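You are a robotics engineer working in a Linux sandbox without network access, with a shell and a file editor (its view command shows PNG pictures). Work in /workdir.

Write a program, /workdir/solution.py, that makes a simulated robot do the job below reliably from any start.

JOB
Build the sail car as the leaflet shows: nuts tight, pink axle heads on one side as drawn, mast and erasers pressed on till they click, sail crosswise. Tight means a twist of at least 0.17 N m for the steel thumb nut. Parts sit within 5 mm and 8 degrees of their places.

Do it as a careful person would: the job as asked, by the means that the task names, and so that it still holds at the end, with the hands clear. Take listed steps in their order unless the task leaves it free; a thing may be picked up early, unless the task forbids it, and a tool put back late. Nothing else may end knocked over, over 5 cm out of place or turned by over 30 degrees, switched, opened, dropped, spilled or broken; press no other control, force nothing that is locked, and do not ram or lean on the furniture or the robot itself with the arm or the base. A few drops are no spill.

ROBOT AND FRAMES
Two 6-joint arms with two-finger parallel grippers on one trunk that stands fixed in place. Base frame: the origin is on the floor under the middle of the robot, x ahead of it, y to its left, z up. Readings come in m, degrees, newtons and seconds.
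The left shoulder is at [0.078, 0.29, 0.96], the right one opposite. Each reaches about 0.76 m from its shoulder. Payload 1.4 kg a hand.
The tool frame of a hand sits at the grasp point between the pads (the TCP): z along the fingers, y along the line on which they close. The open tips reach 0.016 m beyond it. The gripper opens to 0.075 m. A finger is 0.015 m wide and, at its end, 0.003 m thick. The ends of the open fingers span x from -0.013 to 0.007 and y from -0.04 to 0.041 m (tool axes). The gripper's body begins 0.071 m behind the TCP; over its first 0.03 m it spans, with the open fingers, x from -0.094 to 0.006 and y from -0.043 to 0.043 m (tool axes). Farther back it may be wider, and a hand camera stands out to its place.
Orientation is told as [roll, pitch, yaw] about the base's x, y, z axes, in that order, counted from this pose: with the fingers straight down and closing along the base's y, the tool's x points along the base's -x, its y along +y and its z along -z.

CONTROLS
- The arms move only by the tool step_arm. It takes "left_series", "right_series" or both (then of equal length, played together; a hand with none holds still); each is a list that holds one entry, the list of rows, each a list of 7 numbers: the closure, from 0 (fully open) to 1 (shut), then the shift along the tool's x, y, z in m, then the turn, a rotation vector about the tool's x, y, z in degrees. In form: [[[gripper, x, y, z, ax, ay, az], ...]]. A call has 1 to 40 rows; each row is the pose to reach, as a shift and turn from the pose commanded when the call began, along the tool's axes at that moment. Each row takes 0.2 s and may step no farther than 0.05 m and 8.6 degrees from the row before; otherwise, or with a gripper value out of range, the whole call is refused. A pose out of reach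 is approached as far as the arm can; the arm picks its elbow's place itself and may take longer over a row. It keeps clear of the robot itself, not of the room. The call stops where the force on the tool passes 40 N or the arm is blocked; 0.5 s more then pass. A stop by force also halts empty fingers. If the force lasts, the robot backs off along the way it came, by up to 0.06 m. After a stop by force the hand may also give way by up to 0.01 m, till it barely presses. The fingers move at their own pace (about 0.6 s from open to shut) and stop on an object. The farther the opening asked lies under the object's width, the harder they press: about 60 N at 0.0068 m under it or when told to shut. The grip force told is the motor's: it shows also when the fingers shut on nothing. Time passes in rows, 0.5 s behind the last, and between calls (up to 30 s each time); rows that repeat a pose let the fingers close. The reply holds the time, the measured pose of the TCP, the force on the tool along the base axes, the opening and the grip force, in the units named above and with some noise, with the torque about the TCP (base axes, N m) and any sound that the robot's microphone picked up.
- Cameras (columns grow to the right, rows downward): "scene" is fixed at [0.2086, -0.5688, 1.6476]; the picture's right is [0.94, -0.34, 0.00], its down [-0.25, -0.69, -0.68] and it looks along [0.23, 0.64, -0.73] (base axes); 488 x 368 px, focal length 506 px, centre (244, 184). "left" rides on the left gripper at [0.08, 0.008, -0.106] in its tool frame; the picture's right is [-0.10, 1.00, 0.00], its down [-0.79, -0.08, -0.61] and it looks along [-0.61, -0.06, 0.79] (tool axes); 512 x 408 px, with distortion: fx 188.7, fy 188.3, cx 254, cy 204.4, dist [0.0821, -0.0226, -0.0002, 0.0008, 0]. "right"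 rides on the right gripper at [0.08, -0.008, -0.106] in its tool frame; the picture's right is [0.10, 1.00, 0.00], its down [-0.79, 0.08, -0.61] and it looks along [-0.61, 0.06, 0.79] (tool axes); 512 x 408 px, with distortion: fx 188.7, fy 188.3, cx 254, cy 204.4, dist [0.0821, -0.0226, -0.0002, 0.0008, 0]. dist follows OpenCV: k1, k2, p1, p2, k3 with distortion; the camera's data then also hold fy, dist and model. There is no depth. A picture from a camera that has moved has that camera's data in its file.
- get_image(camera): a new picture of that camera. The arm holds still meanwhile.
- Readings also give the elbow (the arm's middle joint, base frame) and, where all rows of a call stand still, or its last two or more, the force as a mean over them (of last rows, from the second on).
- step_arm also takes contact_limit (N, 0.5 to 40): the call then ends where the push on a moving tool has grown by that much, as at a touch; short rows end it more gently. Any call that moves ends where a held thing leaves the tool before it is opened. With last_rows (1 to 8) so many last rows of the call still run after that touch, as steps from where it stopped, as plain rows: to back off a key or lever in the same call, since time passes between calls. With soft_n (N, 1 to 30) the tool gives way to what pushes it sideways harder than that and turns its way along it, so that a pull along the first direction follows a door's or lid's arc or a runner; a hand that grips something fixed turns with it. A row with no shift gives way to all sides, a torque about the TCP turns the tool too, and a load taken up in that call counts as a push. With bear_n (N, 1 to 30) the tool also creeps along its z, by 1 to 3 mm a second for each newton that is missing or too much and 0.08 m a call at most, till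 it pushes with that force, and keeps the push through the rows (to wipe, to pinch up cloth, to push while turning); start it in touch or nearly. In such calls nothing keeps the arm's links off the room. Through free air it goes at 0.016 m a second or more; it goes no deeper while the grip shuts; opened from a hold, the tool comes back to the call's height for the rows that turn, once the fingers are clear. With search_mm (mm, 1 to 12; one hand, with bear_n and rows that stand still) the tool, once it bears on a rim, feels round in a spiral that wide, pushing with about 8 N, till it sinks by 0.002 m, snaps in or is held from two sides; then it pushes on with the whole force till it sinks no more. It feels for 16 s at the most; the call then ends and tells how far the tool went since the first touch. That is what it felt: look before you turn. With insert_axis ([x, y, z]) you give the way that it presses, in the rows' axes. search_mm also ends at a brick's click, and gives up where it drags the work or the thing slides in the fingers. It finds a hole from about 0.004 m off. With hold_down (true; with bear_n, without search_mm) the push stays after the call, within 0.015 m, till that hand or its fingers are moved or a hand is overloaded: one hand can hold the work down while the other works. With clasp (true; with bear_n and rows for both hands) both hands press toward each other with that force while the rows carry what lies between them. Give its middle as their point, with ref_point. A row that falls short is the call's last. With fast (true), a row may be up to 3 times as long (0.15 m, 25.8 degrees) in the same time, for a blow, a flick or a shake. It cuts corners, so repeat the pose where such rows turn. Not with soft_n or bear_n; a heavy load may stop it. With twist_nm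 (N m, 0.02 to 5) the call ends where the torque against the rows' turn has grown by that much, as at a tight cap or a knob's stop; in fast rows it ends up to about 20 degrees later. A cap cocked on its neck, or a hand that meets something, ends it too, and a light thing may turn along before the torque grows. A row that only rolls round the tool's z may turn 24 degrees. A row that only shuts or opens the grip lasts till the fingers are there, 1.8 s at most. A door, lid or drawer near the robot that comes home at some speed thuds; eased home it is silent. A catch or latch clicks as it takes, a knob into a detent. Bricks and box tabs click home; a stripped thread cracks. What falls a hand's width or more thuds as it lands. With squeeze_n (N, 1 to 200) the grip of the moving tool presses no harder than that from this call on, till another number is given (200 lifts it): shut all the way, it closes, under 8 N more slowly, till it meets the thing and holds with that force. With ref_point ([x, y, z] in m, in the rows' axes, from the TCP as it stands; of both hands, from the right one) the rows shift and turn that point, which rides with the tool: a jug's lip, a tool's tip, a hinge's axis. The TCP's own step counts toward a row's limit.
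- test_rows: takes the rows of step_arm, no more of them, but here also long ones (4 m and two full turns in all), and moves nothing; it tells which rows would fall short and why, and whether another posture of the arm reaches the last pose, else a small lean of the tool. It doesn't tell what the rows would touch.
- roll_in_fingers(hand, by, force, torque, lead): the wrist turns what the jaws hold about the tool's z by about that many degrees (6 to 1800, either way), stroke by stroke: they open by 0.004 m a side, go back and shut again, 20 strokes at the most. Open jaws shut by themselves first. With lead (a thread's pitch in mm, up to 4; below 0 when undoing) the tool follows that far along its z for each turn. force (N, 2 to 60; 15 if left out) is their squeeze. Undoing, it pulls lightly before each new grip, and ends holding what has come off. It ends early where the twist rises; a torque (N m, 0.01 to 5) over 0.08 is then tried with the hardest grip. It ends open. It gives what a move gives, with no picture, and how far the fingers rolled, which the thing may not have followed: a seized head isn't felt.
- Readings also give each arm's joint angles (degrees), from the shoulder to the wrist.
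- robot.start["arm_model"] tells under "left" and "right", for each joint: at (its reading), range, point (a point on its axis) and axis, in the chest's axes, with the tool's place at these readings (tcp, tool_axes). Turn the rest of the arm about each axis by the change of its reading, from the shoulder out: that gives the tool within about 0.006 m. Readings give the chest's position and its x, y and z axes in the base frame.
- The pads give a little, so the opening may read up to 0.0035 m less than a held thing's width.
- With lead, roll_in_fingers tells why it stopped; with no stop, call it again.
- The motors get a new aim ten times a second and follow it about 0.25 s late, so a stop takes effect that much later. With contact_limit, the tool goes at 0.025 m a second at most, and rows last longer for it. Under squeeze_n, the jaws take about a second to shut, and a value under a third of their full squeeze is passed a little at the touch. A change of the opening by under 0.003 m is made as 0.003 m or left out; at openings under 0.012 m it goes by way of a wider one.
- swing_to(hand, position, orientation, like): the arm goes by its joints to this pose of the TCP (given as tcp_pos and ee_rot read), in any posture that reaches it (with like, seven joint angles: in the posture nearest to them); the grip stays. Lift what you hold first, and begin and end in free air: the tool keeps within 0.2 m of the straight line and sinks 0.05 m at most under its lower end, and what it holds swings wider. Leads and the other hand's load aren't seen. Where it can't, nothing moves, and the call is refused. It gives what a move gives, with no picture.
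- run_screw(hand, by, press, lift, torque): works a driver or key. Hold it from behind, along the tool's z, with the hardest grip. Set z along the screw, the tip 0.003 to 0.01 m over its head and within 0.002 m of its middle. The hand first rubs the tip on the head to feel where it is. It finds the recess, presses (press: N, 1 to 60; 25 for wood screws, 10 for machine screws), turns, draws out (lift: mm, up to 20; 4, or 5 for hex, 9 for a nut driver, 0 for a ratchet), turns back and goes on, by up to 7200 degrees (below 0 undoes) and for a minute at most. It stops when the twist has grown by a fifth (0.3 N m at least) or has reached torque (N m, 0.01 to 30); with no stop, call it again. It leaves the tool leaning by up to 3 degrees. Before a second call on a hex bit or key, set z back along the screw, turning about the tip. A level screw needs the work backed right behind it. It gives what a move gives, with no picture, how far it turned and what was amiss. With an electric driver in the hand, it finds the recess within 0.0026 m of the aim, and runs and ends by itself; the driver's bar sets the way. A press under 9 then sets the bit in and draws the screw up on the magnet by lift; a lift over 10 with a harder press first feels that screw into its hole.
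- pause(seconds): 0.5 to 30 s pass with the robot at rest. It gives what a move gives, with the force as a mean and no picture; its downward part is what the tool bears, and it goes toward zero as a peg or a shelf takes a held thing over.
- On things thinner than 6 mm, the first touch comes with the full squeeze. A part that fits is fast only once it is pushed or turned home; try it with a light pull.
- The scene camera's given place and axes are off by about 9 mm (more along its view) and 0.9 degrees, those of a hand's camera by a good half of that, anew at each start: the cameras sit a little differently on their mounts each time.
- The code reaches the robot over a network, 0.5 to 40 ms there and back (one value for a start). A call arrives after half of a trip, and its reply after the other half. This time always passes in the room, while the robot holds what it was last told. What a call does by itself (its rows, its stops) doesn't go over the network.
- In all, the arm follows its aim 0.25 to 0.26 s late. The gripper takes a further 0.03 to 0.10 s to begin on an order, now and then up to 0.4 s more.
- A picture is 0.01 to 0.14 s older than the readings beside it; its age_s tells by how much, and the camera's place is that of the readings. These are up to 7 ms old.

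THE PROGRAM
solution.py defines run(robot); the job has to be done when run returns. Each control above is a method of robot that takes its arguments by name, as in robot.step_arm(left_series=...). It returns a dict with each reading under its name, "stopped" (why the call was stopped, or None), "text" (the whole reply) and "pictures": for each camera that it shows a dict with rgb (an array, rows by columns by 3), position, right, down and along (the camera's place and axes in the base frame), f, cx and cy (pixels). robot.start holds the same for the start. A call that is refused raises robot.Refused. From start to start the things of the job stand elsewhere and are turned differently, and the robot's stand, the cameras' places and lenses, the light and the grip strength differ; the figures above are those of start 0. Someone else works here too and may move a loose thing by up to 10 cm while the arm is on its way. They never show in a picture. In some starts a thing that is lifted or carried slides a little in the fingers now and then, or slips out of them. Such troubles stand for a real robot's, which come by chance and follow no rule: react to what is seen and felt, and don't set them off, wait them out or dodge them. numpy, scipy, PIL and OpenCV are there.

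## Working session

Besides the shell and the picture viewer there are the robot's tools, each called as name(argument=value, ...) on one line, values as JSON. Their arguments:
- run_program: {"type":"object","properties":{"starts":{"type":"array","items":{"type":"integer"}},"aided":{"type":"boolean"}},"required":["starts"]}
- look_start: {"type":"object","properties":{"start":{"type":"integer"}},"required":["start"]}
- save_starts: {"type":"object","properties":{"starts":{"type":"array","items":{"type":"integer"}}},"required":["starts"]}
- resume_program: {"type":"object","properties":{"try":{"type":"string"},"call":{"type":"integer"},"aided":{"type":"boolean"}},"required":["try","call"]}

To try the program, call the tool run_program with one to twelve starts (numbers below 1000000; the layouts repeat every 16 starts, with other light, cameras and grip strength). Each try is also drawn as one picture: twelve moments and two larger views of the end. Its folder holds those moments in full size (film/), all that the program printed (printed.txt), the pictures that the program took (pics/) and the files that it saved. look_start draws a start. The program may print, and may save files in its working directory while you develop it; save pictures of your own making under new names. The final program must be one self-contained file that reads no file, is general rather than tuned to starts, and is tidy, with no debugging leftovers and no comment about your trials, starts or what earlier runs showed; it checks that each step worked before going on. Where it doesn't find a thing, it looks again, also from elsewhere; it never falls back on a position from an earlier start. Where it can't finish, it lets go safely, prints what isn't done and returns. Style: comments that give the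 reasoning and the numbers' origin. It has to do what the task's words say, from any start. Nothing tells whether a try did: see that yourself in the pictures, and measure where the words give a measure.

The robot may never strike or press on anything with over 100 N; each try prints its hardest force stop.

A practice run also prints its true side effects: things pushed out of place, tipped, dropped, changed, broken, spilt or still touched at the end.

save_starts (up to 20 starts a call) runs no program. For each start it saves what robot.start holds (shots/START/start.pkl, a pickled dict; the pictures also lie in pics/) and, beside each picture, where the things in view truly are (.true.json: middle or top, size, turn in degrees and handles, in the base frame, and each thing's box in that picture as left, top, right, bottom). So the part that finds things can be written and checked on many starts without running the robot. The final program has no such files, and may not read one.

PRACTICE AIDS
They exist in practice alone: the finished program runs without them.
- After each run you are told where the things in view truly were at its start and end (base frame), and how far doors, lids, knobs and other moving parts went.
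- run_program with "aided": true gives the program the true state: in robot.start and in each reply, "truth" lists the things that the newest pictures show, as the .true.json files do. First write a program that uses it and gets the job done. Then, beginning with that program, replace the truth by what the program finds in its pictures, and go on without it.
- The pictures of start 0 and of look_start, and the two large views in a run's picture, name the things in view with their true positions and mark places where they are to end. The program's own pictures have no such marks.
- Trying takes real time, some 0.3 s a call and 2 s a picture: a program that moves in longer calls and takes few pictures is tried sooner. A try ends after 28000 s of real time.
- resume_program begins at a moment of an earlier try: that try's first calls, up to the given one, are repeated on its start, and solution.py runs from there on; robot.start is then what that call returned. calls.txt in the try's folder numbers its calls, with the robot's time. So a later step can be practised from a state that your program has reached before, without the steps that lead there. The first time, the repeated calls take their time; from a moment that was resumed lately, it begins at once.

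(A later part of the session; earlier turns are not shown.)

```bash
cd /workdir; cat src/a_head.py; cat dev/lib.py dev/pv.py dev/tools.py dev/show.sh; ls runs | tail -30; ls runs/028_start201 | head -50
```

```text
"""
Builds the sail car from its kit with two soft arms.

The program keeps a model of the kit board, the parts and both arms. Fitting the model's edges to the hand
cameras' pictures tells where the parts lie and where the hands truly are. For each of the leaflet's steps it
chooses an arm and a grasp that are clear both where the part lies and where it goes, puts the part in by feel,
and checks the result: by a picture, by the click, or by the twist. A step that fails is tried again.
"""
import collections
import contextlib
import copy
import itertools
import re
from functools import partial

import cv2
import numpy as np
from scipy.linalg import block_diag
from scipy.sparse.csgraph import dijkstra
from scipy.spatial import ConvexHull, cKDTree
from scipy.spatial.transform import Rotation

X, Y, Z = np.eye(3)


# ---------------------------------------------------------------------------------------------
# Poses: 4 x 4 matrices. Lengths are in mm and angles in degrees, except at the robot's calls.
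# ---------------------------------------------------------------------------------------------

def unit(v):
    v = np.asarray(v, float)
    return v / np.maximum(np.linalg.norm(v, axis=-1, keepdims=True), 1e-12)


def turn(vector):
    """The rotation matrix of a rotation vector in degrees."""
    return cv2.Rodrigues(np.radians(np.asarray(vector, float)))[0]


def turn_of(R):
    """The rotation vector, in degrees, of a rotation matrix or a pose."""
    return Rotation.from_matrix(R[:3, :3]).as_rotvec(degrees=True)


def pose(p=(0, 0, 0), R=None):
    T = np.eye(4)
    T[:3, 3] = p
    if R is not None:
        T[:3, :3] = R
    return T


def inv(T):
    return pose(-T[:3, :3].T @ T[:3, 3], T[:3, :3].T)


def apply(T, points):
    return np.asarray(points, float) @ T[:3, :3].T + T[:3, 3]


def nudge(step):
    """The pose of six numbers: a shift and a rotation vector."""
    return pose(step[:3], turn(step[3:]))


def offset(A, B):
    """The six numbers that lead from pose A to pose B, in A's axes."""
    D = inv(A) @ B
    return np.r_[D[:3, 3], turn_of(D)]


def shifted(T, shift):
    return pose(shift) @ T


def turned(T, vector, about):
    """T after a rotation about a point; vector and point are in the frame that T is given in."""
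    R = turn(vector)
    return pose(about - R @ about, R) @ T


def angle(a, b):
    return np.degrees(np.arccos(np.clip(unit(a) @ unit(b), -1, 1)))


def swing(a, b):
    """The shortest rotation vector that takes direction a to direction b."""
    axis = np.cross(unit(a), unit(b))
    if np.linalg.norm(axis) < 1e-9:
        axis = np.cross(a, X if abs(unit(a)[0]) < 0.9 else Y)
    return unit(axis) * angle(a, b)


def along(p, direction):
    """A pose at p whose z axis has the given direction."""
    return pose(p, turn(swing(Z, direction)))


def spread(*deviations):
    """The covariance of independent numbers with these standard deviations."""
    return np.diag(np.square(deviations).astype(float))


def between(A, B, share):
    """The pose on the straight way from A to B."""
    return A @ nudge(share * offset(A, B))

import glob, pickle, sys, time
for _f in sorted(glob.glob('/workdir/src/[a-i]_*.py')): exec(compile(open(_f).read(), _f, 'exec'))
np.set_printoptions(precision=2, suppress=True, linewidth=170)
CENTRE={0:(.498,.095),2:(.498,.095),3:(.498,.095),12:(.498,.095),1:(.498,.045),7:(.498,.045),9:(.498,.045),10:(.498,.045),4:(.498,-.005),11:(.498,-.005),5:(.448,.045),6:(.448,.095),13:(.448,.095),15:(.448,.095),8:(.448,-.005),14:(.448,.145)}
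import json
def truth(s, name):
    out=[]
    for cam in ('scene','left','right'):
        for t in json.load(open(f'/workdir/shots/{s%16}/pics/000_{cam}.true.json'))['things']:
            if name in t['name'] and not any(np.allclose(t['centre'],o['centre'],atol=0.002) for o in out): out.append(t)
    return out
def board_of(s, p): return (np.array(p)-np.r_[CENTRE[s%16],.751])*1000
def runviews(run):
    log=pickle.load(open(f'{run}/log.pkl','rb'))
    ps=[o['pictures'][k['camera']] for n,k,o in log if n=='get_image'][-4:]
    out=[]
    for p,(n,T,A) in zip(ps,pickle.load(open(f'{run}/views.pkl','rb'))):
        v=View(p); v.T=T; out.append((n,v,A))
    return out
def load_cp(path, cls=None):
    st = pickle.load(open('/workdir/' + path, 'rb'))
    class R:
        class Refused(Exception): pass
        start = st['start']
    c = (cls or Building)(R()); c.chassis.T = st['chassis']
    for p, d in zip(c.parts, st['parts']): p.__dict__.update(d); p.fitted = bool(p.fitted)
    for a, d in zip(c.arms, st['arms']):
        a.flaws.__dict__.update(d.pop('flaws')); n = d.pop('load'); a.__dict__.update(d)
        a.load = None if n is None else c.parts[n]; a.refresh()
    return c
# usage: pv.py out.png run_start:call[:x0,y0,x1,y1] ...  -> a sheet of hand pictures (the picture taken at or before that call)
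import pickle,sys,cv2,numpy as np
ims=[]
for a in sys.argv[2:]:
    p=a.split(':'); log=pickle.load(open(f'/workdir/runs/{p[0]}/log.pkl','rb')); i=int(p[1])
    while not (log[i][0]=='get_image' and log[i][1]['camera']!='scene'): i-=1
    im=np.asarray(log[i][2]['pictures'][log[i][1]['camera']]['rgb'],np.uint8)[...,:3]
    x0,y0,x1,y1=map(int,p[2].split(',')) if len(p)>2 else (56,0,456,260)
    im=cv2.resize(im[y0:y1,x0:x1],(600,390),interpolation=cv2.INTER_CUBIC); cv2.putText(im,f'{p[0]}:{i}',(5,18),0,0.6,(255,255,0),2); ims.append(im)
ims+=[ims[0]*0]*(len(ims)%2)
cv2.imwrite(sys.argv[1],np.vstack([np.hstack(ims[i:i+2]) for i in range(0,len(ims),2)])[...,::-1])
def edit(path, *pairs):
    s=open(path).read()
    for a,b in pairs:
        assert s.count(a)==1,(path,s.count(a),a)
        s=s.replace(a,b)
    open(path,'w').write(s)
def between(path, a, b, new):
    s=open(path).read(); i=s.index(a); j=s.index(b,i) if b else len(s)
    open(path,'w').write(s[:i]+new+s[j:])
#!/bin/bash
# usage: show.sh run_start from-pattern lines [width]
awk -v p="$2" '$0 ~ p {f=1} f' /workdir/runs/$1/dbg.txt | sed -E 's/ x\[[^]]*\]//g; s/^(#[0-9]+) t[0-9]+ c[0-9]+ /\1 /; s/  +/ /g; s/\[ /[/g; s/ lag.*//; s/ n[0-9]+//g' | head -$3 | cut -c1-${4:-200}
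026_start101
026_start102
026_start103
026_start104
026_start105
026_start106
026_start107
026_start109
026_start110
026_start97
026_start98
026_start99
027_start111
027_start112
027_start113
027_start114
027_start115
027_start116
027_start117
027_start118
027_start119
027_start120
027_start124
027_start125
028_start200
028_start201
028_start202
028_start203
028_start204
028_start206
calls.txt
cp_0.pkl
cp_4.pkl
cp_5.pkl
cp_6.pkl
cp_7.pkl
cp_8.pkl
cp_seek139.pkl
cp_seek176.pkl
cp_seek226.pkl
cp_seek296.pkl
cp_seek31.pkl
cp_seek377.pkl
cp_seek427.pkl
dbg.txt
film
film.png
log.pkl
look001l.jpg
look002r.jpg
look003l.jpg
look004l.jpg
look005r.jpg
look006r.jpg
look007r.jpg
look008r.jpg
look009r.jpg
look010r.jpg
look011r.jpg
look012r.jpg
look013r.jpg
look014r.jpg
look015l.jpg
look016l.jpg
look017l.jpg
look018l.jpg
look019l.jpg
look020l.jpg
look021r.jpg
look022r.jpg
look023r.jpg
look024r.jpg
look025r.jpg
look026r.jpg
look027r.jpg
look028l.jpg
look029l.jpg
look030l.jpg
look031l.jpg
look032l.jpg
```

```bash
cd /workdir; cat src/i_build.py
```

```text
# ---------------------------------------------------------------------------------------------
# Putting parts together.
# ---------------------------------------------------------------------------------------------

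def hinged(thing, point, shift, tilt):
    """The covariance of a thing that may be shifted a little and tilted about a point."""
    lever = np.eye(6)
    lever[:3, 3:] = np.radians(np.cross(np.eye(3), thing.centre - point)).T
    return lever @ spread(shift, shift, shift, tilt, tilt, tilt) @ lever.T


def sits(part, place):
    """Whether the part is well within the job's 5 mm and 8 degrees of its place."""
    place = part.nearest(place)
    return bool(np.linalg.norm(apply(place, part.middle) - part.centre) < 3.5 and angle(place[:3, 2], part.axis) < 6)


LEAN = 10.0     # degrees
# How far off a part may be that has been put in its place, and an axle in its groove.
PLACED, GROOVED = spread(1.3, 1.3, 1.3, 1.8, 1.8, 1.8), spread(0.4, 2.5, 0.3, 0.2, 1, 0.3)


class Fitting(Handling):

    def short_of(self, arm, place, way):
        return (place[:3, 3] - arm.load.p) @ way

    def asides(self, arm, way, size):
        """Shifts across the way to try one after the other: none, then to and fro along the pads, then across them."""
        u = unit(np.cross(way, arm.T[:3, 1]))
        return [size * (a * u + b * np.cross(way, u)) for a, b in ((0, 0), (1, 0), (-1, 0), (0, 1), (0, -1), (2, 0), (-2, 0))]

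    def enter(self, arm, place, way, rim, lead, tolerance):
        """
        Starts the load into or onto its mate. `rim` mm before its place it could be stopped by the mate's rim;
        its point `lead` comes first. It is tried lightly, and again a little aside, till it passes the rim.
        """
        for attempt, aside in enumerate([0 * Z] + self.asides(arm, way, 1.5 * tolerance)):
            if arm.engaged:
                return
            hover = shifted(place, aside - (rim + 2.5) * way)
            if attempt:
                self.glide(arm, self.tool_for(arm, shifted(hover, -2 * way)), 9, free=False)
                self.check_hold(arm, witness=attempt == 1)
            self.glide(arm, self.tool_for(arm, shifted(hover, -0.5 * way)), 9)
            self.home_in(arm, self.tool_for(arm, hover), apply(arm.hold, lead), tolerance, way, 4)
            self.glide(arm, self.tool_for(arm, shifted(hover, 9 * way)), 5, free=False)
            arm.engaged = self.short_of(arm, place, way) < rim - 2.5
        if not arm.engaged:
            self.glide(arm, self.tool_for(arm, shifted(place, -(rim + 10) * way)), 9, free=False)
            raise Trouble('the %s does not go in' % arm.load.name)

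    def feed(self, arm, place, way, stride, most):
        """
        Slides the load toward its place, and returns the mm left. A stride that is held up bends the soft arm
        aside; so strides are short, and a load that sticks is pushed straight on, with `most` N at the most.
        """
        left, force = self.short_of(arm, place, way), 0
        while left > 1.5 and force <= most:
            before, step = left, min(left + 2.5, 5 if force else stride)
            self.glide(arm, self.tool_for(arm, shifted(place, (step - left) * way)), 8, False, force * way)
            left = self.short_of(arm, place, way)
            force = force + 2 if before - left < step / 3 else max(force - 2 * (before - left > step), 0)
        return left

    def slide_home(self, arm, place, way, rim, stride, most, enough=2.0):
        """Feeds the load; where it catches, it is drawn back, though not off its mate, and tried a little aside."""
        for attempt, aside in enumerate(self.asides(arm, way, 1.5)):
            left = self.feed(arm, shifted(place, aside), way, stride, most)
            if left < enough:
                return
            self.glide(arm, self.tool_for(arm, shifted(place, -min(left + 6 + 6 * attempt, rim - 4) * way)), 8, free=False)
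        raise Trouble('the %s sticks on its way' % arm.load.name)

    def lean(self, pushes):
        """Plays rows of (place, force) for each arm: its load is taken to that place and pushes with that force."""
        series = {}
        for arm, rows in pushes.items():
            postures = [arm.flaws.joints(self.tool_for(arm, place)) for place, _ in rows]
            series[arm] = [q + arm.droop + arm.strain(q, force, arm.hold[:3, 3]) for q, (_, force) in zip(postures, rows)]
        self.send(series)

    def strongest(self, arm, way):
        """
        The hardest push that the robot allows. The soft arm has to be aimed up to 9 mm a newton beyond what it
        presses; but an aim may lie neither 0.2 m from the tool nor close to the other arm.
        """
        other, at = self.other(arm), arm.hold[:3, 3]
        for force in np.arange(min(190 / arm.give(arm.q, way, arm.load.p), 32), 10, -1):
            arm.show(arm.q + arm.strain(arm.q, force * way, at))
            if clearance(arm.body, other.body, APART) >= APART:
                break
        arm.show()
        return force

    def press(self, arm, place, way, peaks, backing=None):
        """
        Presses with one force after the other, till it clicks. backing: the place of the other hand's load, which
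        pushes back 2 N harder. A call that ends 0.1 m short of its aim counts as blocked, so each press eases off.
        """
        pushers = {arm: (place, way, 0)}
        if backing is not None:
            pushers[self.other(arm)] = backing, -way, 2
        most = min(self.strongest(each, d) - more for each, (_, d, more) in pushers.items())
        for peak in np.minimum(peaks, most):
            if arm.load.fast:
                return
            shares = np.r_[np.linspace(0, 1, int(peak / 2.5))[1:], np.ones(5), np.linspace(1, 0.05, int(peak / 2.5))]
            now = {each: shifted(T, -self.short_of(each, T, d) * d) for each, (T, d, _) in pushers.items()}
            self.lean({each: [(now[each], share * (peak + more) * d) for share in shares] for each, (_, d, more) in pushers.items()})

    def hook_in(self, part, seat, rim, foot, peg, way=None):
        """
        The mast in its hole and a nut on its stud have 0.5 mm of play, less than the arm can aim. But with the
        part leaning, the peg's edge dips into the hole from 3 mm off, and is centred as it is slid against the
        hole's side. Then the part is set upright. foot: its lowest point. peg: 1 if it is the peg, -1 if the hole.
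        """
        def at(toward, shift, up, lean):
            T = shifted(part.nearest(seat()) if self.holder(part) else seat(), shift + (rim + up) * Z)
            return turned(T, lean * np.cross(Z, toward), apply(T, foot))

        goals, mates = [], {self.chassis: CRADLED}
        for arm, side in itertools.product(self.arms, (1, -1)):
            toward = side * unit((seat()[:3, 3] - apply(arm.flaws.base, ROOT * [1, arm.side, 1])) * [1, 1, 0])
            goals.append(Stay(arm, part, [at(toward, 0, 8, LEAN), seat()], way))
        plan = self.bring(part, goals, mates)
        arm, toward = plan.arm, unit(plan.places[0][:3, 2] * [1, 1, 0])
        slide = peg * toward
        for attempt, (ahead, across) in enumerate(((0, 0), (0, 0), (2.5, 0), (-2.5, 0), (0, 2), (0, -2))):
            aside = ahead * slide + across * np.cross(Z, toward)
            start = aside - 3 * slide
            self.glide(arm, self.tool_for(arm, at(toward, start, 5, LEAN)), 9, free=not attempt)
            if attempt:
                self.check_hold(arm, mates, witness=attempt == 1)
            self.home_in(arm, self.tool_for(arm, at(toward, start, 3.5, LEAN)), apply(arm.hold, foot), 0.8, toward, 4)
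            rows = [(at(toward, start, up, LEAN), 0 * Z) for up in (2, 0.5)] + [(at(toward, start, 0, LEAN), -2 * Z)] * 2
            rows += [(at(toward, start + far * slide, -1, LEAN), 0.2 * far * slide - 2.5 * Z) for far in (1, 2, 3, 4, 5, 5.5, 5.5)]
            rows += [(at(toward, aside, -2, share * LEAN), share * slide - 3 * Z) for share in (0.8, 0.6, 0.4, 0.2, 0, 0)]
            self.lean({arm: rows})
            # A part that has missed its mate stays too high, or else has slid on beside it.
            short = self.short_of(arm, seat(), -Z)
            arm.engaged = short < rim - 3.5 and np.linalg.norm((part.p - seat()[:3, 3])[:2]) < 5
            if arm.engaged:
                return arm
            self.glide(arm, shifted(arm.T, max(rim + 6 - short, 3) * Z), 9, free=False)
        raise Trouble('the %s does not find its way in' % part.name)

    def confirm(self, arm, part, place, mates=None, doubt=PLACED):
        """Looks whether a part that has been let go sits in its place."""
        part.T, part.doubt = place, doubt
        seen = self.scan([arm], part, doubt, 9 * doubt, mates)[part]
        part.fitted = part.fast or bool(seen) and sits(part, place)
        if not seen:
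            part.lose()
        if not part.fitted:
            raise Trouble('the %s has not stayed in its place' % part.name)


# ---------------------------------------------------------------------------------------------
# Screwing a nut down. The thread rises 1 mm a turn, and the nut has six turns to go.
# ---------------------------------------------------------------------------------------------

NUT_SEAT = DECK_TOP + NUT_HEIGHT / 2        # the height of a seated nut's middle
NUT_OPEN, NUT_LIGHT = 36.0, 21.8            # openings: 6 mm clear on each side, and a squeeze of about 15 N
TIGHT, TIGHT_ENOUGH = 0.33, 0.25            # N m: the 0.17 asked for, with room for the joints' friction
LOOSE = 0.12                                # N m: friction alone shows as less than this


class Screwing(Fitting):

    def around(self, nut, pitch, yaws):
        """Tool poses with the nut's head in the middle of the pads and the fingertips clear of the deck."""
        R = spin(1, -pitch) @ DOWN
        T = pose(2 * Z - R @ [-1.5, 0, TIP - 7.5], R)
        T[2, 3] += max(0, DECK_TOP + 1.7 - nut.p[2] - apply(T, TIP_CORNERS * [1, 0, 1])[:, 2].min())
        return np.array([pose(nut.p, spin(2, yaw)) @ T for yaw in yaws])

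    def best_stroke(self, nut):
        """The arm, the tool's pitch and the yaws (10 degrees apart, clockwise) of the longest easy stroke."""
        strokes, yaws = [], np.arange(720, 0, -10)
        for arm, pitch in itertools.product(self.arms, range(0, 41, 5)):
            cost, q = arm.unease(self.around(nut, pitch, yaws))
            first = 0
            for i in range(1, len(yaws)):
                if cost[i] > 4 or cost[i - 1] > 4 or np.abs(q[i] - q[i - 1]).max() > 16:
                    first = i
                strokes.append((10 * (i - first) - 2 * pitch - 5 * cost[first:i + 1].mean(), arm, pitch, slice(first, i + 1)))
        checked = {}
        for _, arm, pitch, span in sorted(strokes, key=lambda stroke: -stroke[0]):
            if len(yaws[span]) < 6:
                break
            things = self.standing([nut, self.deck]) + self.other(arm).show(PARKED)
            for yaw, T in zip(yaws[span] % 360, self.around(nut, pitch, yaws[span])):
                if (arm, pitch, yaw) not in checked:
                    arm.show(arm.flaws.joints(T), T, NUT_OPEN)
                    checked[arm, pitch, yaw] = (clearance(arm.fingers, things, 3) >= 3
                                                and clearance([arm.palm] + arm.links, things, 15) >= 15)
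                if not checked[arm, pitch, yaw]:
                    break
            else:
                for each in self.arms:
                    each.show()
                return arm, pitch, yaws[span]
        raise NoWay('no hand can turn the nut')

    def sweep(self, arm, opening, poses, **options):
        """Gives the fingers two rows to get to the opening, and swings the tool through the poses."""
        arm.opening = opening
        corners = [arm.aim] + [arm.flaws.joints(T) + arm.droop for T in poses]
        self.send({arm: [arm.aim] * 2 + arm.paced(corners, 45, 22)}, fast=True, **options)

    def twist(self, arm, nut):
        """The clockwise twist on the nut, from how far the joints trail; each is in doubt by its friction."""
        J = jacobian(arm.flaws.bent(arm.q), arm.side, apply(inv(arm.T), nut.p)).T * np.r_[[0.001 * np.degrees(1)] * 3, [1] * 3]
        lag = arm.aim - arm.droop - arm.q
        lag[5] -= np.clip(lag[5], -FRICTION[5], FRICTION[5])
        doubt = np.radians([0.4, 0.4, 0.4, 0.3, 0.3, 0.1]) * STIFFNESS
        loads = spread(2, 2, 4, 0.1, 0.1, 1)        # what forces and torques the pads can pass on
        return -(loads @ J.T @ np.linalg.solve(J @ loads @ J.T + spread(*doubt), np.radians(lag) * STIFFNESS))[5]

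    def tighten(self, arm, nut, pitch, yaw):
        """
        Turns on in small steps with the hardest grip, and returns the greatest twist. The pads slip on the steel
        till they bear on its corners, which are 30 degrees apart.
        """
        poses, step = self.around(nut, pitch, yaw - np.arange(0, 46, 2.5)), 0
        self.sweep(arm, NUT_OPEN, poses[:1])
        self.home_in(arm, poses[0], apply(inv(poses[0]), nut.p), 0.8, tries=4)
        self.grip(arm, 0, 200)
        lead, most = arm.aim - arm.flaws.joints(poses[0]), 0
        while step < (len(poses) - 2 if most > LOOSE else 6) and most < TIGHT:
            step += 2 if most < 0.2 else 1
            T = poses[step]
            try:
                self.send({arm: [arm.flaws.joints(T) + lead]})
            except Slip:
                break
            if abs(apply(inv(arm.T), nut.p)[0] - apply(inv(T), nut.p)[0]) > 3 or arm.gap < 21:
                break       # the pads are rolling off
            most = max(most, self.twist(arm, nut))
        self.relax(arm)
        self.grip(arm, NUT_OPEN)
        return most

    def run_down(self, arm, nut, pitch, yaws):
        """
        Turns the nut with a light grip, four turns at the most, and tells whether it should be seated by now.
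        The picture tells its height to half a turn. Too many turns do no harm: the grip just slips.
        """
        left, stroke = 360 * (nut.p[2] - NUT_SEAT + 1), yaws[0] - yaws[-1]
        for _ in range(int(np.ceil(np.clip(left, 250, 1300) / stroke))):
            self.sweep(arm, NUT_OPEN, self.around(nut, pitch, self.way_back(arm, nut, pitch, yaws, 0)), squeeze_n=200.0)
            try:
                self.sweep(arm, NUT_LIGHT, self.around(nut, pitch, yaws))
            except Slip:
                return True
            nut.T = pose(nut.p - Z * np.clip(stroke / 360, 0, nut.p[2] - NUT_SEAT))
        self.grip(arm, NUT_OPEN)
        return left < 1500

    def screw_down(self, nut):
        arm, pitch, yaws = self.best_stroke(nut)
        middle, twists = len(yaws) // 2 - 2, []
        self.park(self.other(arm))
        arm.opening, start = NUT_OPEN, self.around(nut, pitch, yaws[:1])[0]
        self.travel(arm, backed_off(start, 25))
        for _ in range(10):
            if not self.look([arm], {nut: spread(0.4, 0.4, 1.5, 0.5, 0.5, 0.5)})[nut]:
                nut.lose()
< truncated lines 272-356 >
...while it is 7 degrees aslant, which it can be between the pads; so both slants are tried.
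        """
        self.enter(arm, place, way, SOCKET, 0 * Z, 1.2)
        self.slide_home(arm, place, way, SOCKET, 8, 2, 8)
        self.grip(arm, 0, FIRM)
        for slant, peaks in ((0, (15, 20, 25)), (6, (22,)), (-6, (22,)), (0, (30,))):
            self.press(arm, turned(place, slant * arm.T[:3, 1], apply(place, SOCKET / 2 * Z)), way, peaks, backing)
        if not arm.load.fast:
            # Left loose it would droop, so it is drawn off for another go. One that won't come off is home.
            self.glide(arm, self.tool_for(arm, shifted(place, -(SOCKET + 10) * way)), 7, free=False)
            arm.engaged = arm.load.fast = self.short_of(arm, place, way) < 10
            if not arm.engaged:
                raise Trouble('the %s does not click' % arm.load.name)

    def fit_deck(self):
        seat, rim = partial(self.on_car, (0, 0, DECK_TOP - 4)), STUD_TOP - CHASSIS_TOP
        arm, place = self.approach(self.deck, seat, -Z, rim, 6, {self.chassis: CRADLED})
        self.enter(arm, place, -Z, rim, 0 * Z, 0.8)
        self.slide_home(arm, place, -Z, rim, 16, 2, 5)      # if a fingertip lands first, it slides down the rest
        self.let_go(arm)
        self.confirm(arm, self.deck, place)

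    def fit_nut(self, number):
        seat = partial(self.on_car, ((-STUD_X, STUD_X)[number], 0, NUT_SEAT + 6))
        if not any(nut.fast or self.holder(nut) for nut in self.nuts):
            self.nuts.sort(key=lambda nut: np.linalg.norm(nut.p - seat()[:3, 3]))
        nut = self.nuts[number]
        if not self.begun(nut, seat(), -Z, 6):
            arm = self.hook_in(nut, seat, 6, -NUT_HEIGHT / 2 * Z, -1)
            self.let_go(arm)
            self.confirm(arm, nut, nut.nearest(seat()))
        self.screw_down(nut)

    def make_room(self):
        """The mast's eraser is laid elsewhere if it lies where the car grows, or where that will keep the hands from it."""
        cap, later = self.cap, [copy.copy(part) for part in (*self.wheels, self.mast, self.sail)]
        places = [along((x, y, WHEEL_RADIUS), Y) for x in (-AXLE_X, AXLE_X) for y in (-WHEEL_Y, WHEEL_Y)]
        for part, T in zip(later, places + [pose((MAST_X, 0, MAST_FOOT + z)) for z in (0, COLLAR_TOP)]):
            part.T = T
        top = self.on_car((MAST_X, 0, MAST_FOOT + MAST_LENGTH - SOCKET))
        goals = self.stays(cap, [shifted(top, (SOCKET + 10) * Z), top], -Z)
        if self.holder(cap):
            return self.put_down(self.holder(cap))
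        if in_lanes(apply(cap.T, cap.wire)).any() or not self.match(self.lying(cap, cap.T, later), self.lying(cap, cap.T)):
            plan = self.detour(cap, goals, later=later)
            if plan:
                self.go_round(plan)
        self.room_made = True

    def fit_wheel(self, wheel, x, side):
        """
        The hub passes the chassis by 1.7 mm and the tyre its frame by 2.4 mm. So the wheel comes down farther out
        till the hub is beside the chassis, 8.5 mm over its place, and goes inward there, just above the frame.
        """
        def at(out, up):
            place = along((x, side * (WHEEL_Y + out), WHEEL_RADIUS + up), Y)
            return wheel.nearest(place) if self.holder(wheel) else place

        wheel.fitted = not self.holder(wheel) and sits(wheel, at(0, 0))
        if wheel.fitted:
            return
        arm = self.bring(wheel, self.stays(wheel, [at(4, 22), at(0, 0)]), {}).arm
        self.glide(arm, self.tool_for(arm, at(4, 9)), 7, free=False)
        # On its frame the wheel stops 5.8 mm short. A stop nearly as high passes once there has been no lower one.
        for out, enough in ((-0.3, 2.5), (0, 2.5), (1.5, 3), (-2, 3.5), (3, 4.5), (-4, 4.5)):
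            if not out:
                # The hand's own camera sees the wheel edge on, and misses a slide.
                self.glide(arm, self.tool_for(arm, at(2, 16)), 7, free=False)
                self.check_hold(arm, witness=True)
            self.glide(arm, self.tool_for(arm, at(out, 9)), 5, free=False)
            self.home_in(arm, self.tool_for(arm, at(out, 9)), arm.hold[:3, 3], 1.2, Z, 2)
            if self.feed(arm, at(out, 0), -Z, 12, 0) < enough:
                self.let_go(arm)
                return self.confirm(arm, wheel, wheel.nearest(at(0, 0)))
        self.glide(arm, self.tool_for(arm, at(2, 25)), 9, free=False)
        raise Trouble('the wheel does not go down into its frame')

    def fit_axle(self, axle, x, near, far):
        """
        A wheel that the axle drags along is cocked by its frame and locks on it; so the right hand holds the far
        one, loosely enough for the axle's point to roll it into line. The last 5 mm, for which the fingers need
        another grasp, are left till the eraser goes on.
        """
        seat, rim = partial(self.on_car, (x, HEAD_END + 5, AXLE_HEIGHT), -Y), AXLE_LENGTH - HEAD_LENGTH - 3.5
        reserved = self.room_to_hold(self.right, far, far.T)
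        arm, place = self.approach(axle, seat, -Y, rim, 12, {self.chassis: CRADLED}, False, [self.left], reserved)
        self.regrip(far, far.T, None, [self.right], self.room_for(arm, self.tool_for(arm, place)))
        self.grip(self.right, self.right.gap + 3.2)
        if not arm.engaged:
            self.check_hold(arm, {near: spread(1, 1, 0.3, 1, 1, 1)}, witness=True)
        self.enter(arm, place, place[:3, 2], rim, AXLE_LENGTH * Z, 1.5)
        near.fast = far.fast = True
        self.slide_home(arm, place, place[:3, 2], rim, 15, 4, 3)
        place = shifted(place, -self.short_of(arm, place, -Y) * -Y)
        self.let_go(self.right)
        self.park(self.right)
        self.let_go(arm)
        for wheel in (near, far):
            wheel.T = wheel.nearest(along((x, np.sign(wheel.p[1]) * (WHEEL_Y - 0.5), WHEEL_RADIUS), Y))
        self.confirm(arm, axle, place, doubt=GROOVED)

    def fit_hub(self, hub, axle, x):
        """The left hand holds the axle's head, and first pushes it home, so that the right wheel leaves room."""
        seat = partial(self.on_car, (x, HEAD_END - AXLE_LENGTH + SOCKET, AXLE_HEIGHT), -Y)
        home = self.on_car((x, HEAD_END, AXLE_HEIGHT), -Y)
        reserved = self.room_to_hold(self.left, axle, axle.nearest(home), -Y)
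        arm, place = self.approach(hub, seat, Y, SOCKET, 14, {}, True, [self.right], reserved)
        self.regrip(axle, home, -Y, [self.left], self.room_for(arm, self.tool_for(arm, place)))
        self.feed(self.left, axle.nearest(home), -Y, 8, 4)
        self.lean({self.left: [(axle.T, -force * Y) for force in (2, 4, 6, 6, 6, 4, 2)]})
        self.snap(arm, place, Y, axle.T)
        axle.fast = hub.fast
        self.let_go(arm)
        self.let_go(self.left)
        self.confirm(self.left, axle, axle.nearest(home), doubt=GROOVED)
        self.confirm(arm, hub, place)

    def fit_mast(self):
        seat, rim = partial(self.on_car, (MAST_X, 0, MAST_FOOT)), CHASSIS_TOP - MAST_FOOT
        if self.begun(self.mast, seat(), -Z, rim):
            arm = self.regrip(self.mast, seat(), -Z, self.arms)
        else:
            arm = self.hook_in(self.mast, seat, rim, 0 * Z, 1, -Z)
        place = self.mast.nearest(seat())
        self.feed(arm, place, -Z, 8, 2)
        self.press(arm, place, -Z, (15, 20, 25, 30))
        if not self.mast.fast:
            raise Trouble('the mast does not click')
        self.let_go(arm)
        self.confirm(arm, self.mast, place)

    def fit_sail(self):
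        """High over the mast the arms reach only straight ahead, so the sail may have to go on askew."""
        sail, rim, self.sail_squared = self.sail, MAST_LENGTH - COLLAR_TOP, False
        if self.begun(sail, self.on_mast(COLLAR_TOP), -self.mast.axis, rim):
            arm = self.regrip(sail, self.on_mast(COLLAR_TOP, self.sail_askew()), None, self.arms)
            place = sail.nearest(self.on_mast(COLLAR_TOP, self.sail_askew()))
        else:
            goals = [goal for yaw in (0, -20, 20, -35, 35, -50, 50) for goal in self.stays(
                sail, [self.on_mast(MAST_LENGTH + 12, yaw), self.on_mast(COLLAR_TOP, yaw)], extra=abs(yaw) / 60)]
            if not self.holder(sail) and sail.axis[2] > 0.98:
                self.offer_sail(goals)
            plan = self.bring(sail, goals, {self.mast: hinged(self.mast, self.mast.p, 0.3, 0.5)})
            arm, place = plan.arm, self.on_mast(COLLAR_TOP, offset(self.on_mast(0), plan.places[0])[5])
        self.enter(arm, place, -self.mast.axis, rim, 0 * Z, 1.2)
        self.slide_home(arm, place, -self.mast.axis, rim, 16, 2)
        self.let_go(arm)
        self.confirm(arm, sail, place, doubt=PLACED + SWUNG)

    def offer_sail(self, goals):
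        """Turns the sail where it stands, if a hand can then take it much better."""
        best = np.inf, 0, None
        for yaw in (0, -30, 30, -50, 50):
            T, effort = self.sail.T @ pose(R=spin(2, yaw)), 4 * bool(yaw)
            plan = best[0] > effort and self.match(self.lying(self.sail, T), goals)
            if plan and plan.cost + effort < best[0] and (not yaw or self.at_card(T)):
                best = plan.cost + effort, yaw, T
        if best[1]:
            self.turn_sail(best[2])

    def at_card(self, T):
        """An arm, its tool's pose with the fingertips at the card of a sail in pose T, and the way they come; or None."""
        best = np.inf, None
        for arm, like, pitch in itertools.product(self.arms, self.sail.likes, range(40, 81, 10)):
            R, way = (T @ like)[:3, :3] @ spin(1, -pitch) @ DOWN, (T @ like)[:3, 0]
            tool = pose(apply(T, 50 * Z) - 0.3 * way - R @ TIP_CORNERS[-1], R)
            tools = np.array([tool, shifted(tool, -60 * way)])
            costs, postures = arm.unease(tools)
            if costs.max() < best[0]:
                things = self.standing([self.sail]) + self.other(arm).show(PARKED)
                gap = min(clearance(arm.show(q, each, 66), things, 25) for q, each in zip(postures, tools))
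                if gap > 10 and costs.max() + (25 - gap) / 5 < best[0]:
                    best = costs.max() + (25 - gap) / 5, (arm, tool, way)
        for arm in self.arms:
            arm.show()
        return best[1]

    def turn_sail(self, T):
        """
        Both fingertips come up to the card, one on each side of the tube, and so turn it square to the hand.
        Close together they catch it up to 60 degrees askew; then they spread, and go on till both just touch.
        """
        sail, found = self.sail, self.at_card(T)
        if not found:
            raise NoWay('no hand can turn the sail')
        arm, tool, way = found
        self.park(self.other(arm))
        arm.opening, sail.stored = 28, False
        self.travel(arm, shifted(tool, -60 * way))
        self.look([arm], {sail: SWUNG})
        drift = (sail.at(50) - apply(T, 50 * Z)) * [1, 1, 0]
        tool = shifted(tool, drift)
        self.glide(arm, shifted(tool, -12 * way), 7)
        self.grip(arm, 66)
        self.glide(arm, shifted(tool, -way), 4)
        self.home_in(arm, tool, TIP * Z, 0.8, Z, 3)
        self.glide(arm, shifted(tool, -60 * way), 9)
        sail.T = shifted(T, drift)
        if not self.scan([arm], sail, SWUNG, 9 * SWUNG)[sail]:
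            sail.lose()
            raise Trouble('the sail has not stayed in its place')

    def sail_askew(self):
        return (offset(self.on_mast(0), self.sail.T)[5] + 90) % 180 - 90

    def square_sail(self):
        yaw = self.sail_askew()
        rest = np.sign(yaw) * 35 * (abs(yaw) > 58)
        self.turn_sail(self.on_mast(COLLAR_TOP, rest))
        self.sail_squared = not rest

    def fit_cap(self):
        seat = partial(self.on_mast, MAST_LENGTH - SOCKET)
        arm, place = self.approach(self.cap, seat, -Z, SOCKET, 12, {self.mast: hinged(self.mast, self.mast.p, 0.3, 0.5)}, True)
        self.snap(arm, place, -self.mast.axis)
        self.let_go(arm)
        self.confirm(arm, self.cap, place, {self.sail: SWUNG})

    def steps(self):
        """Each step's name, whether it is done, and how to do it."""
        ends = list(enumerate(((-AXLE_X, 'rear'), (AXLE_X, 'front'))))
        yield 'finding the kit', all(arm.flaws.fixes for arm in self.arms), self.survey
        yield 'the deck', self.deck.fitted, self.fit_deck
        for i, (_, end) in ends:
            yield 'the %s nut' % end, self.nuts[i].fast, partial(self.fit_nut, i)
        yield 'making room', self.room_made, self.make_room
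        for wheel, ((side, name), (_, (x, end))) in zip(self.wheels, itertools.product(((1, 'left'), (-1, 'right')), ends[::-1])):
            yield 'the %s %s wheel' % (name, end), wheel.fitted, partial(self.fit_wheel, wheel, x, side)
        for i, (x, end) in ends:
            yield 'the %s axle' % end, self.axles[i].fitted, partial(self.fit_axle, self.axles[i], x, *self.wheels[1 - i::2])
        for i, (x, end) in ends:
            yield 'the %s hub eraser' % end, self.hubs[1 - i].fast, partial(self.fit_hub, self.hubs[1 - i], self.axles[i], x)
        yield 'the mast', self.mast.fast, self.fit_mast
        yield 'the sail', self.sail.fitted, self.fit_sail
        yield 'the sail crosswise', self.sail_squared and abs(self.sail_askew()) < 5, self.square_sail
        yield 'the mast eraser', self.cap.fast, self.fit_cap

    def undone(self):
        return [(name, step) for name, done, step in self.steps() if not done]

    def attempt(self, name, step, troubled, go):
        """One go at a step; after a step with trouble the hands are first got clear. Returns the name if there is new trouble."""
        try:
            if troubled:
                self.recover(go % 3 == 2 or troubled != name)
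            # A part whose place isn't known may be in the way.
            for part in self.parts:
                if step != self.survey and not any(arm.load for arm in self.arms):
                    self.seek(part)
            step()
        except MISHAPS as trouble:
            print('At %s: %s.' % (name, trouble))
            for arm in self.arms:
                arm.shunned += [arm.q] * bool(np.abs(arm.q - PARKED).max() > 5)
            return name
        for arm in self.arms:
            arm.shunned = []
        return None

    def build(self):
        """Always does the first step that isn't done, so a part that has come out of its place is put back."""
        goes, troubled = collections.Counter(), None
        while self.undone():
            name, step = self.undone()[0]
            goes[name] += 1
            if goes[name] > GOES:
                break
            troubled = self.attempt(name, step, troubled, goes[name] - 1)
        for _ in range(3):
            try:
                self.recover(True)
                break
            except MISHAPS as trouble:
                print('While clearing away: %s.' % trouble)
        print('Not done: %s.' % ', '.join(name for name, _ in self.undone()) if self.undone() else 'The sail car is built.')


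def run(robot):
    Building(robot).build()
```

```bash
cd /workdir; cat dev/replay.py | head -60; sed -n 1,200p dev/dbg.py | cut -c1-220 | head -90; grep -n "def reads" -A12 src/e_arm.py; grep -n "def standing" -A12 src/f_move.py
```

```text
"""Replays a run with the program that made it, and saves the state before each first study of a look. usage: replay.py sol run..."""
import sys, os, pickle, copy, numpy as np
sol, runs = sys.argv[1], sys.argv[2:]
for run in runs:
    log = pickle.load(open('/workdir/runs/%s/log.pkl' % run, 'rb'))
    os.makedirs('/tmp/rp/' + run, exist_ok=True); os.chdir('/tmp/rp/' + run)
    G = {'__name__': 'sol'}; exec(compile(open('/workdir/' + sol).read(), sol, 'exec'), G); G['SAVE'] = False; G['dump'] = lambda: None
    class End(BaseException): pass
    class R:
        class Refused(Exception): pass
        start = log[0][2]; i = 0
        def __getattr__(s, n):
            def f(**k):
                s.i += 1
                if s.i >= min(len(log), int(os.environ.get("MAXC", 9999))) or log[s.i][0] != n: raise End()
                return log[s.i][2]
            return f
    r, out = R(), []
    S = G['Seeing']; study = S.study; scan = S.scan; wide = [None]
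    def scanning(c, arms, part, likely, possible, mates=None):
        wide[0] = (c.parts.index(part), possible); return scan(c, arms, part, likely, possible, mates)
    def saving(c, views, doubts=None, again=False):
        if not again:
            things = c.parts + [c.chassis]
            import traceback
            out.append(pickle.loads(pickle.dumps(dict(n=G['_N'][0] + 1, call=r.i, chassis=c.chassis.T, wide=wide[0], by=[f.name for f in traceback.extract_stack()[::-1] if f.name not in ('g', 'saving', 'scanning', 'look', 'scan')][:3],
                parts=[dict({k: getattr(p, k) for k in G['_PART']}, scale=getattr(p.solids[0], 'scale', np.ones(3))[1]) for p in c.parts],
                arms=[dict({k: getattr(a, k, None) for k in G['_ARM'] + ('gap', 'read')}, flaws=dict(a.flaws.__dict__), load=c.parts.index(a.load) if a.load else None) for a in c.arms],
                doubts=[(things.index(t), d) for t, d in (doubts or {}).items()],
                views={a.name: (r.i - len(views) + 1 + j) for j, a in enumerate(views)}))))
            wide[0] = None
        return study(c, views, doubts, again)
    S.study, S.scan = saving, scanning
    try: G['run'](r)
    except End: print(run, 'diverged at', r.i, 'of', len(log), flush=True)
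    pics = {i: (log[i][2]['pictures'][n], log[i][2].get('truth')) for st in out for n, i in st['views'].items()}
    pickle.dump((log[0][2], out, pics), open('/workdir/bench/%s.pkl' % run, 'wb')); print(run, len(out), 'looks', r.i, len(log), flush=True)

def _overlay(view, things, wanted, z=2, hand=()):
    im = cv2.resize(view.rgb.astype(np.uint8), None, fx=z, fy=z, interpolation=cv2.INTER_CUBIC)
    e = edges_of(view, things, wanted, 3)
    for p in view.project(e.points):
        q = np.rint((p+0.5)*z-0.5).astype(int); im[q[1], q[0]] = (255, 0, 0)
    return im
_N = [0]
_F = open('dbg.txt', 'w', buffering=1)
def dbg(*a): print('#%d t%.0f c%.0f' % (calls(), next(l[2]['time_s'] for l in LOG[::-1] if 'time_s' in l[2]), time.process_time()), *a, file=_F)
def calls(): return len(LOG) - 1 + BASE[0]
BASE = [0]
def r1(v): return np.round(np.asarray(v, float), 1) + 0
def _note(self, fit, views, marks, doubts, seen):
    _N[0] += 1; s = 'L%d' % _N[0]
    for arm, v in views.items():
        s += ' %s %.2f n%d x%s' % (arm.name[0], fit.share(marks, v), sum(len(e) for e in fit.sets if e.view is v), r1(fit.x[fit.block(v)]))
        if SAVE: cv2.imwrite('look%03d%s.jpg' % (_N[0], arm.name[0]), _overlay(v, fit.things, fit.wanted)[..., ::-1], [1, 90])
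    for t in doubts: s += ' | %s %.2f/%.2f t%.2f n%d x%s p%s z%s%s' % (t.name, fit.share([t]), seen[t], self.tint(views.values(), fit.things, t), fit.weights([t]).sum(), r1(fit.x[fit.block(t)]), r1(t.p), np.round(t.axis,
    dbg(s)
SAVE = True
_TN = {'hub eraser': 'hub', 'mast eraser': 'orange', 'sail': 'card'}
def _err(t):
    """Aided runs only: how far the estimate is from the nearest true thing of that name in the last two pictures."""
    ts = [u for l in LOG[-2:] if l[0] == 'get_image' for u in l[2].get('truth', []) if _TN.get(t.name, t.name) in u['name']]
    if not ts: return ''
    ds = [t.centre - (np.array(u['centre']) - np.r_[CENTRE[my_start() % 16], .751]) * 1000 for u in ts]
    return ' E%s' % np.round(min(ds, key=np.linalg.norm)).astype(int)
Seeing.note = _note
def _wrap(cls, name, after):
    f = getattr(cls, name)
    def g(self, *a, **k):
        o = f(self, *a, **k); after(self, o, *a, **k); return o
    setattr(cls, name, g)
_M = [0]
def _n2(self, part, score, level, share, merit, fresh): _M[0] = max(_M[0], merit)
Seeing.note2 = _n2
def _hunted(self, o, view, part):
    dbg('hunt', part.name, o, '%.2f' % _M[0], *((r1(part.centre), np.round(part.axis, 2), bool(part.merit)) if o else ())); _M[0] = 0
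_wrap(Seeing, 'hunt', _hunted)
def _before(cls, name, before):
    f = getattr(cls, name)
    def g(self, *a, **k):
        before(self, *a, **k); return f(self, *a, **k)
    setattr(cls, name, g)
def _taking(self, o):
    dbg('TAKE', o.part.name, o.arm.name, 'cost %.1f' % o.cost, 'z src', np.round((o.part.T @ o.like @ o.grasp)[:3, 2], 2), 'dst', np.round((o.places[-1] @ o.grasp)[:3, 2], 2), 'at', r1(o.places[-1][:3, 3]), 'g', r1(o.gra
_before(Handling, 'take', _taking)
def _called(self, o, control, **k):
    extra = [l for l in said(o) if 'joints allow' not in l and not l.startswith(('truth', 'stops so far'))]
    if extra: dbg('   said', extra)
_wrap(Moving, 'call', _called)
_wrap(Fitting, 'short_of', lambda self, o, arm, place, way: dbg('  short %s %.1f' % (arm.name[0], o), r1(arm.load.p - place[:3, 3]), r1(turn_of(arm.load.T @ inv(place))), 'lag', r1(arm.aim - arm.q), 'gap %.1f' % arm.gap)
_wrap(Screwing, 'twist', lambda self, o, arm, nut: dbg('  twist %.2f' % o, 'lag', np.round(arm.aim - arm.q, 2), r1(apply(inv(arm.T), nut.p)), 'gap %.1f' % arm.gap))
_wrap(Screwing, 'sweep', lambda self, o, arm, opening, poses, **k: dbg('  sweep', opening, len(poses), r1(offset(poses[-1], arm.T)), 'gap %.1f' % arm.gap))
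_wrap(Screwing, 'best_stroke', lambda self, o, nut: dbg('stroke', o[0].name, o[1], o[2][[0, -1]]))
_wrap(Fitting, 'strongest', lambda self, o, arm, way: arm.load.fast or dbg('  strongest', arm.name, o.round(1)))
_wrap(Building, 'snap', lambda self, o, *a: dbg('pressed', a[0].load.fast))
def _ti(self, *a):
    Exception.__init__(self, *a); dbg('!!!', type(self).__name__, str(a[0])[:200], '<'.join(f.name for f in traceback.extract_stack()[-2:-8:-1]))
import traceback
Trouble.__init__ = _ti
_wrap(Moving, 'home_in', lambda self, o, arm, T, at, *a, **k: dbg('  home', r1(apply(arm.T, at) - apply(T, at)), r1(turn_of(arm.T @ inv(T)))))
_before(Building, 'turn_sail', lambda self, T: dbg('TURN sail', r1(offset(self.sail.T, T)), self.at_card(T) and (self.at_card(T)[0].name, np.round(self.at_card(T)[1][:3, 2], 2))))
_wrap(Moving, 'grip', lambda self, o, arm, *a, **k: dbg('  grip', arm.name, *a, 'gap %.1f' % arm.gap))

CENTRE={0:(.498,.095),2:(.498,.095),3:(.498,.095),12:(.498,.095),1:(.498,.045),7:(.498,.045),9:(.498,.045),10:(.498,.045),4:(.498,-.005),11:(.498,-.005),5:(.448,.045),6:(.448,.095),13:(.448,.095),15:(.448,.095),8:(.448,-
import re
def my_start():
    m = re.findall(r'start(\d+)', os.getcwd()); return int(m[-1]) if m else None
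def tr(c, cameras, *names, near=None):
    """Aided runs only: logs the truth of the named things."""
    if not AIDED[0]: return
    seen = []
    for cam in cameras:
        for t in c.robot.get_image(camera=cam).get('truth', []):
            p = (np.array(t['centre']) - np.r_[CENTRE[my_start() % 16], .751]) * 1000
            s = '%s %s y%s t%s' % (t['name'].split()[-1], np.round(p).astype(int), t.get('yaw'), t.get('tilt'))
            if any(n in t['name'] for n in names) and s not in seen and (near is None or near(p)): seen.append(s)
    dbg('   TRUTH', ' | '.join(seen))
AIDED = [False]
_ARM = ('q', 'aim', 'droop', 'opening', 'mount', 'hold', 'width', 'engaged', 'cast')
_PART = ('T', 'known', 'merit', 'stored', 'doubt', 'fitted', 'fast')
def checkpoint(c, name, **extra):
    st = dict(call=calls(), chassis=c.chassis.T, parts=[{k: getattr(p, k) for k in _PART} for p in c.parts], extra=extra, lanes=c.room_made, squared=c.sail_squared,
              arms=[dict({k: getattr(a, k, None) for k in _ARM}, flaws=dict(a.flaws.__dict__), load=c.parts.index(a.load) if a.load else None) for a in c.arms],
              start=START[0])
    pickle.dump(st, open('cp_%s.pkl' % name, 'wb')); dbg('checkpoint', name)
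START = [None]
def restore(cls, robot):
139:    def reads(self, T):
140-        self.read, self.q = T, solve_joints(inv(self.chest) @ T, self.side)[0]
141-        self.refresh()
142-
143-    def refresh(self):
144-        self.T = self.flaws.pose(self.q)
145-        self.show()
146-
147-    def show(self, q=None, T=None, gap=None):
148-        """Puts the arm's model, with its load, in a posture (by default the present one) and returns its things."""
149-        if q is None:
150-            q, T = self.q, self.T
151-        points, _, flange = chain(self.flaws.bent(q), self.side)
28:    def standing(self, but=()):
29-        """The things whose places are known and that no hand holds."""
30-        loads = [arm.load for arm in self.arms]
31-        things = [self.board, self.table, self.shelf, self.chassis] + [p for p in self.parts if p.known]
32-        self.shelf.T = self.right.flaws.base
33-        return [thing for thing in things if thing not in loads and thing not in but]
34-
35-    def everything(self):
36-        return self.standing() + self.left.things + self.right.things
37-
38-    def call(self, control, **arguments):
39-        try:
40-            reply = getattr(self.robot, control)(**arguments)
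```

```bash
cd /workdir; for s in 200 201 202 203 204 206; do echo "== $s"; grep -E "DROPPED|FOUND|SKIPPED" runs/028_start$s/dbg.txt | sed -E 's/ t[0-9]+ c[0-9]+//' | cut -c1-70 | tr '\n' ';'; echo; done
```

```text
== 200
#11 FOUND nut [-145.   82.    7.] [0. 0. 1.];#14 FOUND nut [-124.3 -114.6    7.1] [-0.09 -0.04  0.99];#17 FOUND mast eraser [98.  79.   8.2] [-0.93  0.36  0.08];#28 DROPPED deck row 2 gap 0.0;#36 FOUND deck [-105.5 -247.    11.8] [ 0.   -0.01  1.  ];#67 DROPPED mast eraser row 1 gap 0.0;#76 FOUND mast eraser [84.9 83.7  8.3] [-0.91  0.4   0.07];#106 DROPPED mast row 3 gap 0.0;#120 FOUND mast [  12.8 -142.3    8.6] [-0.9   0.42  0.04];#126 FOUND mast [  13. -142.    8.] [-0.9   0.44  0.  ];#132 FOUND mast [  12.4 -141.7    7.9] [-0.89  0.45 -0.01];#133 SKIPPED the mast;
== 201
#11 FOUND nut [-137.1   84.2    7. ] [ 0. -0.  1.];#13 FOUND nut [-125.   -34.8    7. ] [ 0. -0.  1.];#16 FOUND mast eraser [144.3 -67.2   8.3] [-0.82  0.57  0.  ];#27 DROPPED deck row 5 gap 0.0;#87 SKIPPED the deck;#122 FOUND wheel [ -21.5 -192.6   25.5] [-0.02  1.    0.01];#135 DROPPED mast eraser row 3 gap 0.0;#141 FOUND mast eraser [109.9 -88.7   8.3] [-0.8   0.61 -0.  ];#172 DROPPED wheel row 4 gap 0.0;#180 FOUND wheel [88.  74.5 25.5] [ 0.01 -1.    0.  ];#222 DROPPED wheel row 3 gap 0.0;#294 FOUND wheel [61.  48.4 25.6] [-0.02 -1.   -0.06];#346 FOUND wheel [ -1.5 158.8  12.1] [ 0.03 -0.09  1.  ];#372 DROPPED wheel row 5 gap 0.0;#381 FOUND wheel [ 35.3 -67.2  25.5] [-0. -1. -0.];#422 DROPPED wheel row 1 gap 0.0;#445 FOUND wheel [ -23.9 -221.5   12.5] [ 0.07 -0.09  0.99];
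== 202
#11 FOUND nut [-124.2  105.1    7. ] [-0.14 -0.01  0.99];#19 FOUND nut [-138.2    0.2    7.1] [0. 0. 1.];#21 FOUND mast eraser [75.3 77.   8.3] [ 0.84 -0.54 -0.  ];#31 DROPPED deck row 2 gap 0.0;#71 FOUND deck [ -91.5 -243.2    4.2] [0. 0. 1.];#148 DROPPED mast eraser row 5 gap 0.0;#157 FOUND mast eraser [41.9 82.1  8.3] [ 1.   -0.06 -0.  ];#183 DROPPED mast row 3 gap 0.0;#255 SKIPPED the mast;
== 203
#11 FOUND nut [-125.3 -115.     7.1] [ 0.02 -0.01  1.  ];#14 FOUND nut [-136.2   25.1    7. ] [ 0. -0.  1.];#17 FOUND mast eraser [ 23.5 -65.8   8.3] [ 0.99 -0.13 -0.  ];#27 DROPPED deck row 5 gap 0.0;#45 FOUND deck [ -79.4 -169.7    5. ] [0.03 0.07 1.  ];#51 FOUND deck [ -77.7 -171.     4.5] [0.01 0.06 1.  ];#59 FOUND deck [ -78.  -172.6    4.2] [0.04 0.01 1.  ];#60 SKIPPED the deck;#69 DROPPED mast eraser row 1 gap 0.0;#77 FOUND mast eraser [ 22.  -78.5   8.3] [ 0.97 -0.24 -0.  ];#102 DROPPED wheel row 5 gap 0.0;#168 SKIPPED the left front wheel;#178 DROPPED wheel row 3 gap 0.0;#186 FOUND wheel [  2.3 213.5  25.5] [ 0.03 -1.   -0.  ];#212 DROPPED wheel row 3 gap 0.0;#220 FOUND wheel [ -25.4 -189.9   25.5] [ 0.    1.   -0.01];#249 DROPPED wheel row 4 gap 0.0;#297 FOUND wheel [ -21.2 -233.3   12.6] [0.05 0.08 1.  ];
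== 204
#11 FOUND nut [-121.2   28.1    7.1] [-0.  0.  1.];#13 FOUND nut [-141.2  -72.7    7. ] [ 0. -0.  1.];#16 FOUND mast eraser [  84.  -147.8    8.3] [ 0.  1. -0.];#31 DROPPED deck row 2 gap 0.0;#39 FOUND deck [-122.3 -250.6   12. ] [-0. -0.  1.];#72 DROPPED mast row 4 gap 9.4;#96 FOUND mast [-86.1 245.    8.6] [ 0.01 -1.   -0.09];#100 FOUND mast [-85.2 244.7   8.6] [-0.04 -1.    0.04];#101 SKIPPED the mast;
== 206
#11 FOUND nut [-123.   -59.9    7. ] [0. 0. 1.];#13 FOUND nut [-159.3   30.9   -1.1] [-0.73 -0.01  0.68];#15 FOUND mast eraser [-114.8   -3.2    8.3] [-0.5   0.87  0.  ];#25 DROPPED deck row 1 gap 0.0;#33 FOUND deck [-111.3 -258.2   12. ] [-0.    0.01  1.  ];#52 FOUND deck [ -95.4 -254.7    4.6] [-0.07 -0.    1.  ];#87 DROPPED mast row 5 gap 0.0;#139 FOUND mast [153.6  -5.7   8.8] [ 0.56  0.83 -0.05];#186 DROPPED sail row 1 gap 0.8;#194 FOUND sail [ 120.5 -274.9   37.5] [0. 0. 1.];#243 DROPPED mast eraser row 5 gap 0.0;#255 FOUND mast eraser [-136.7    6.3    8.3] [ 0.98  0.22 -0.  ];
```

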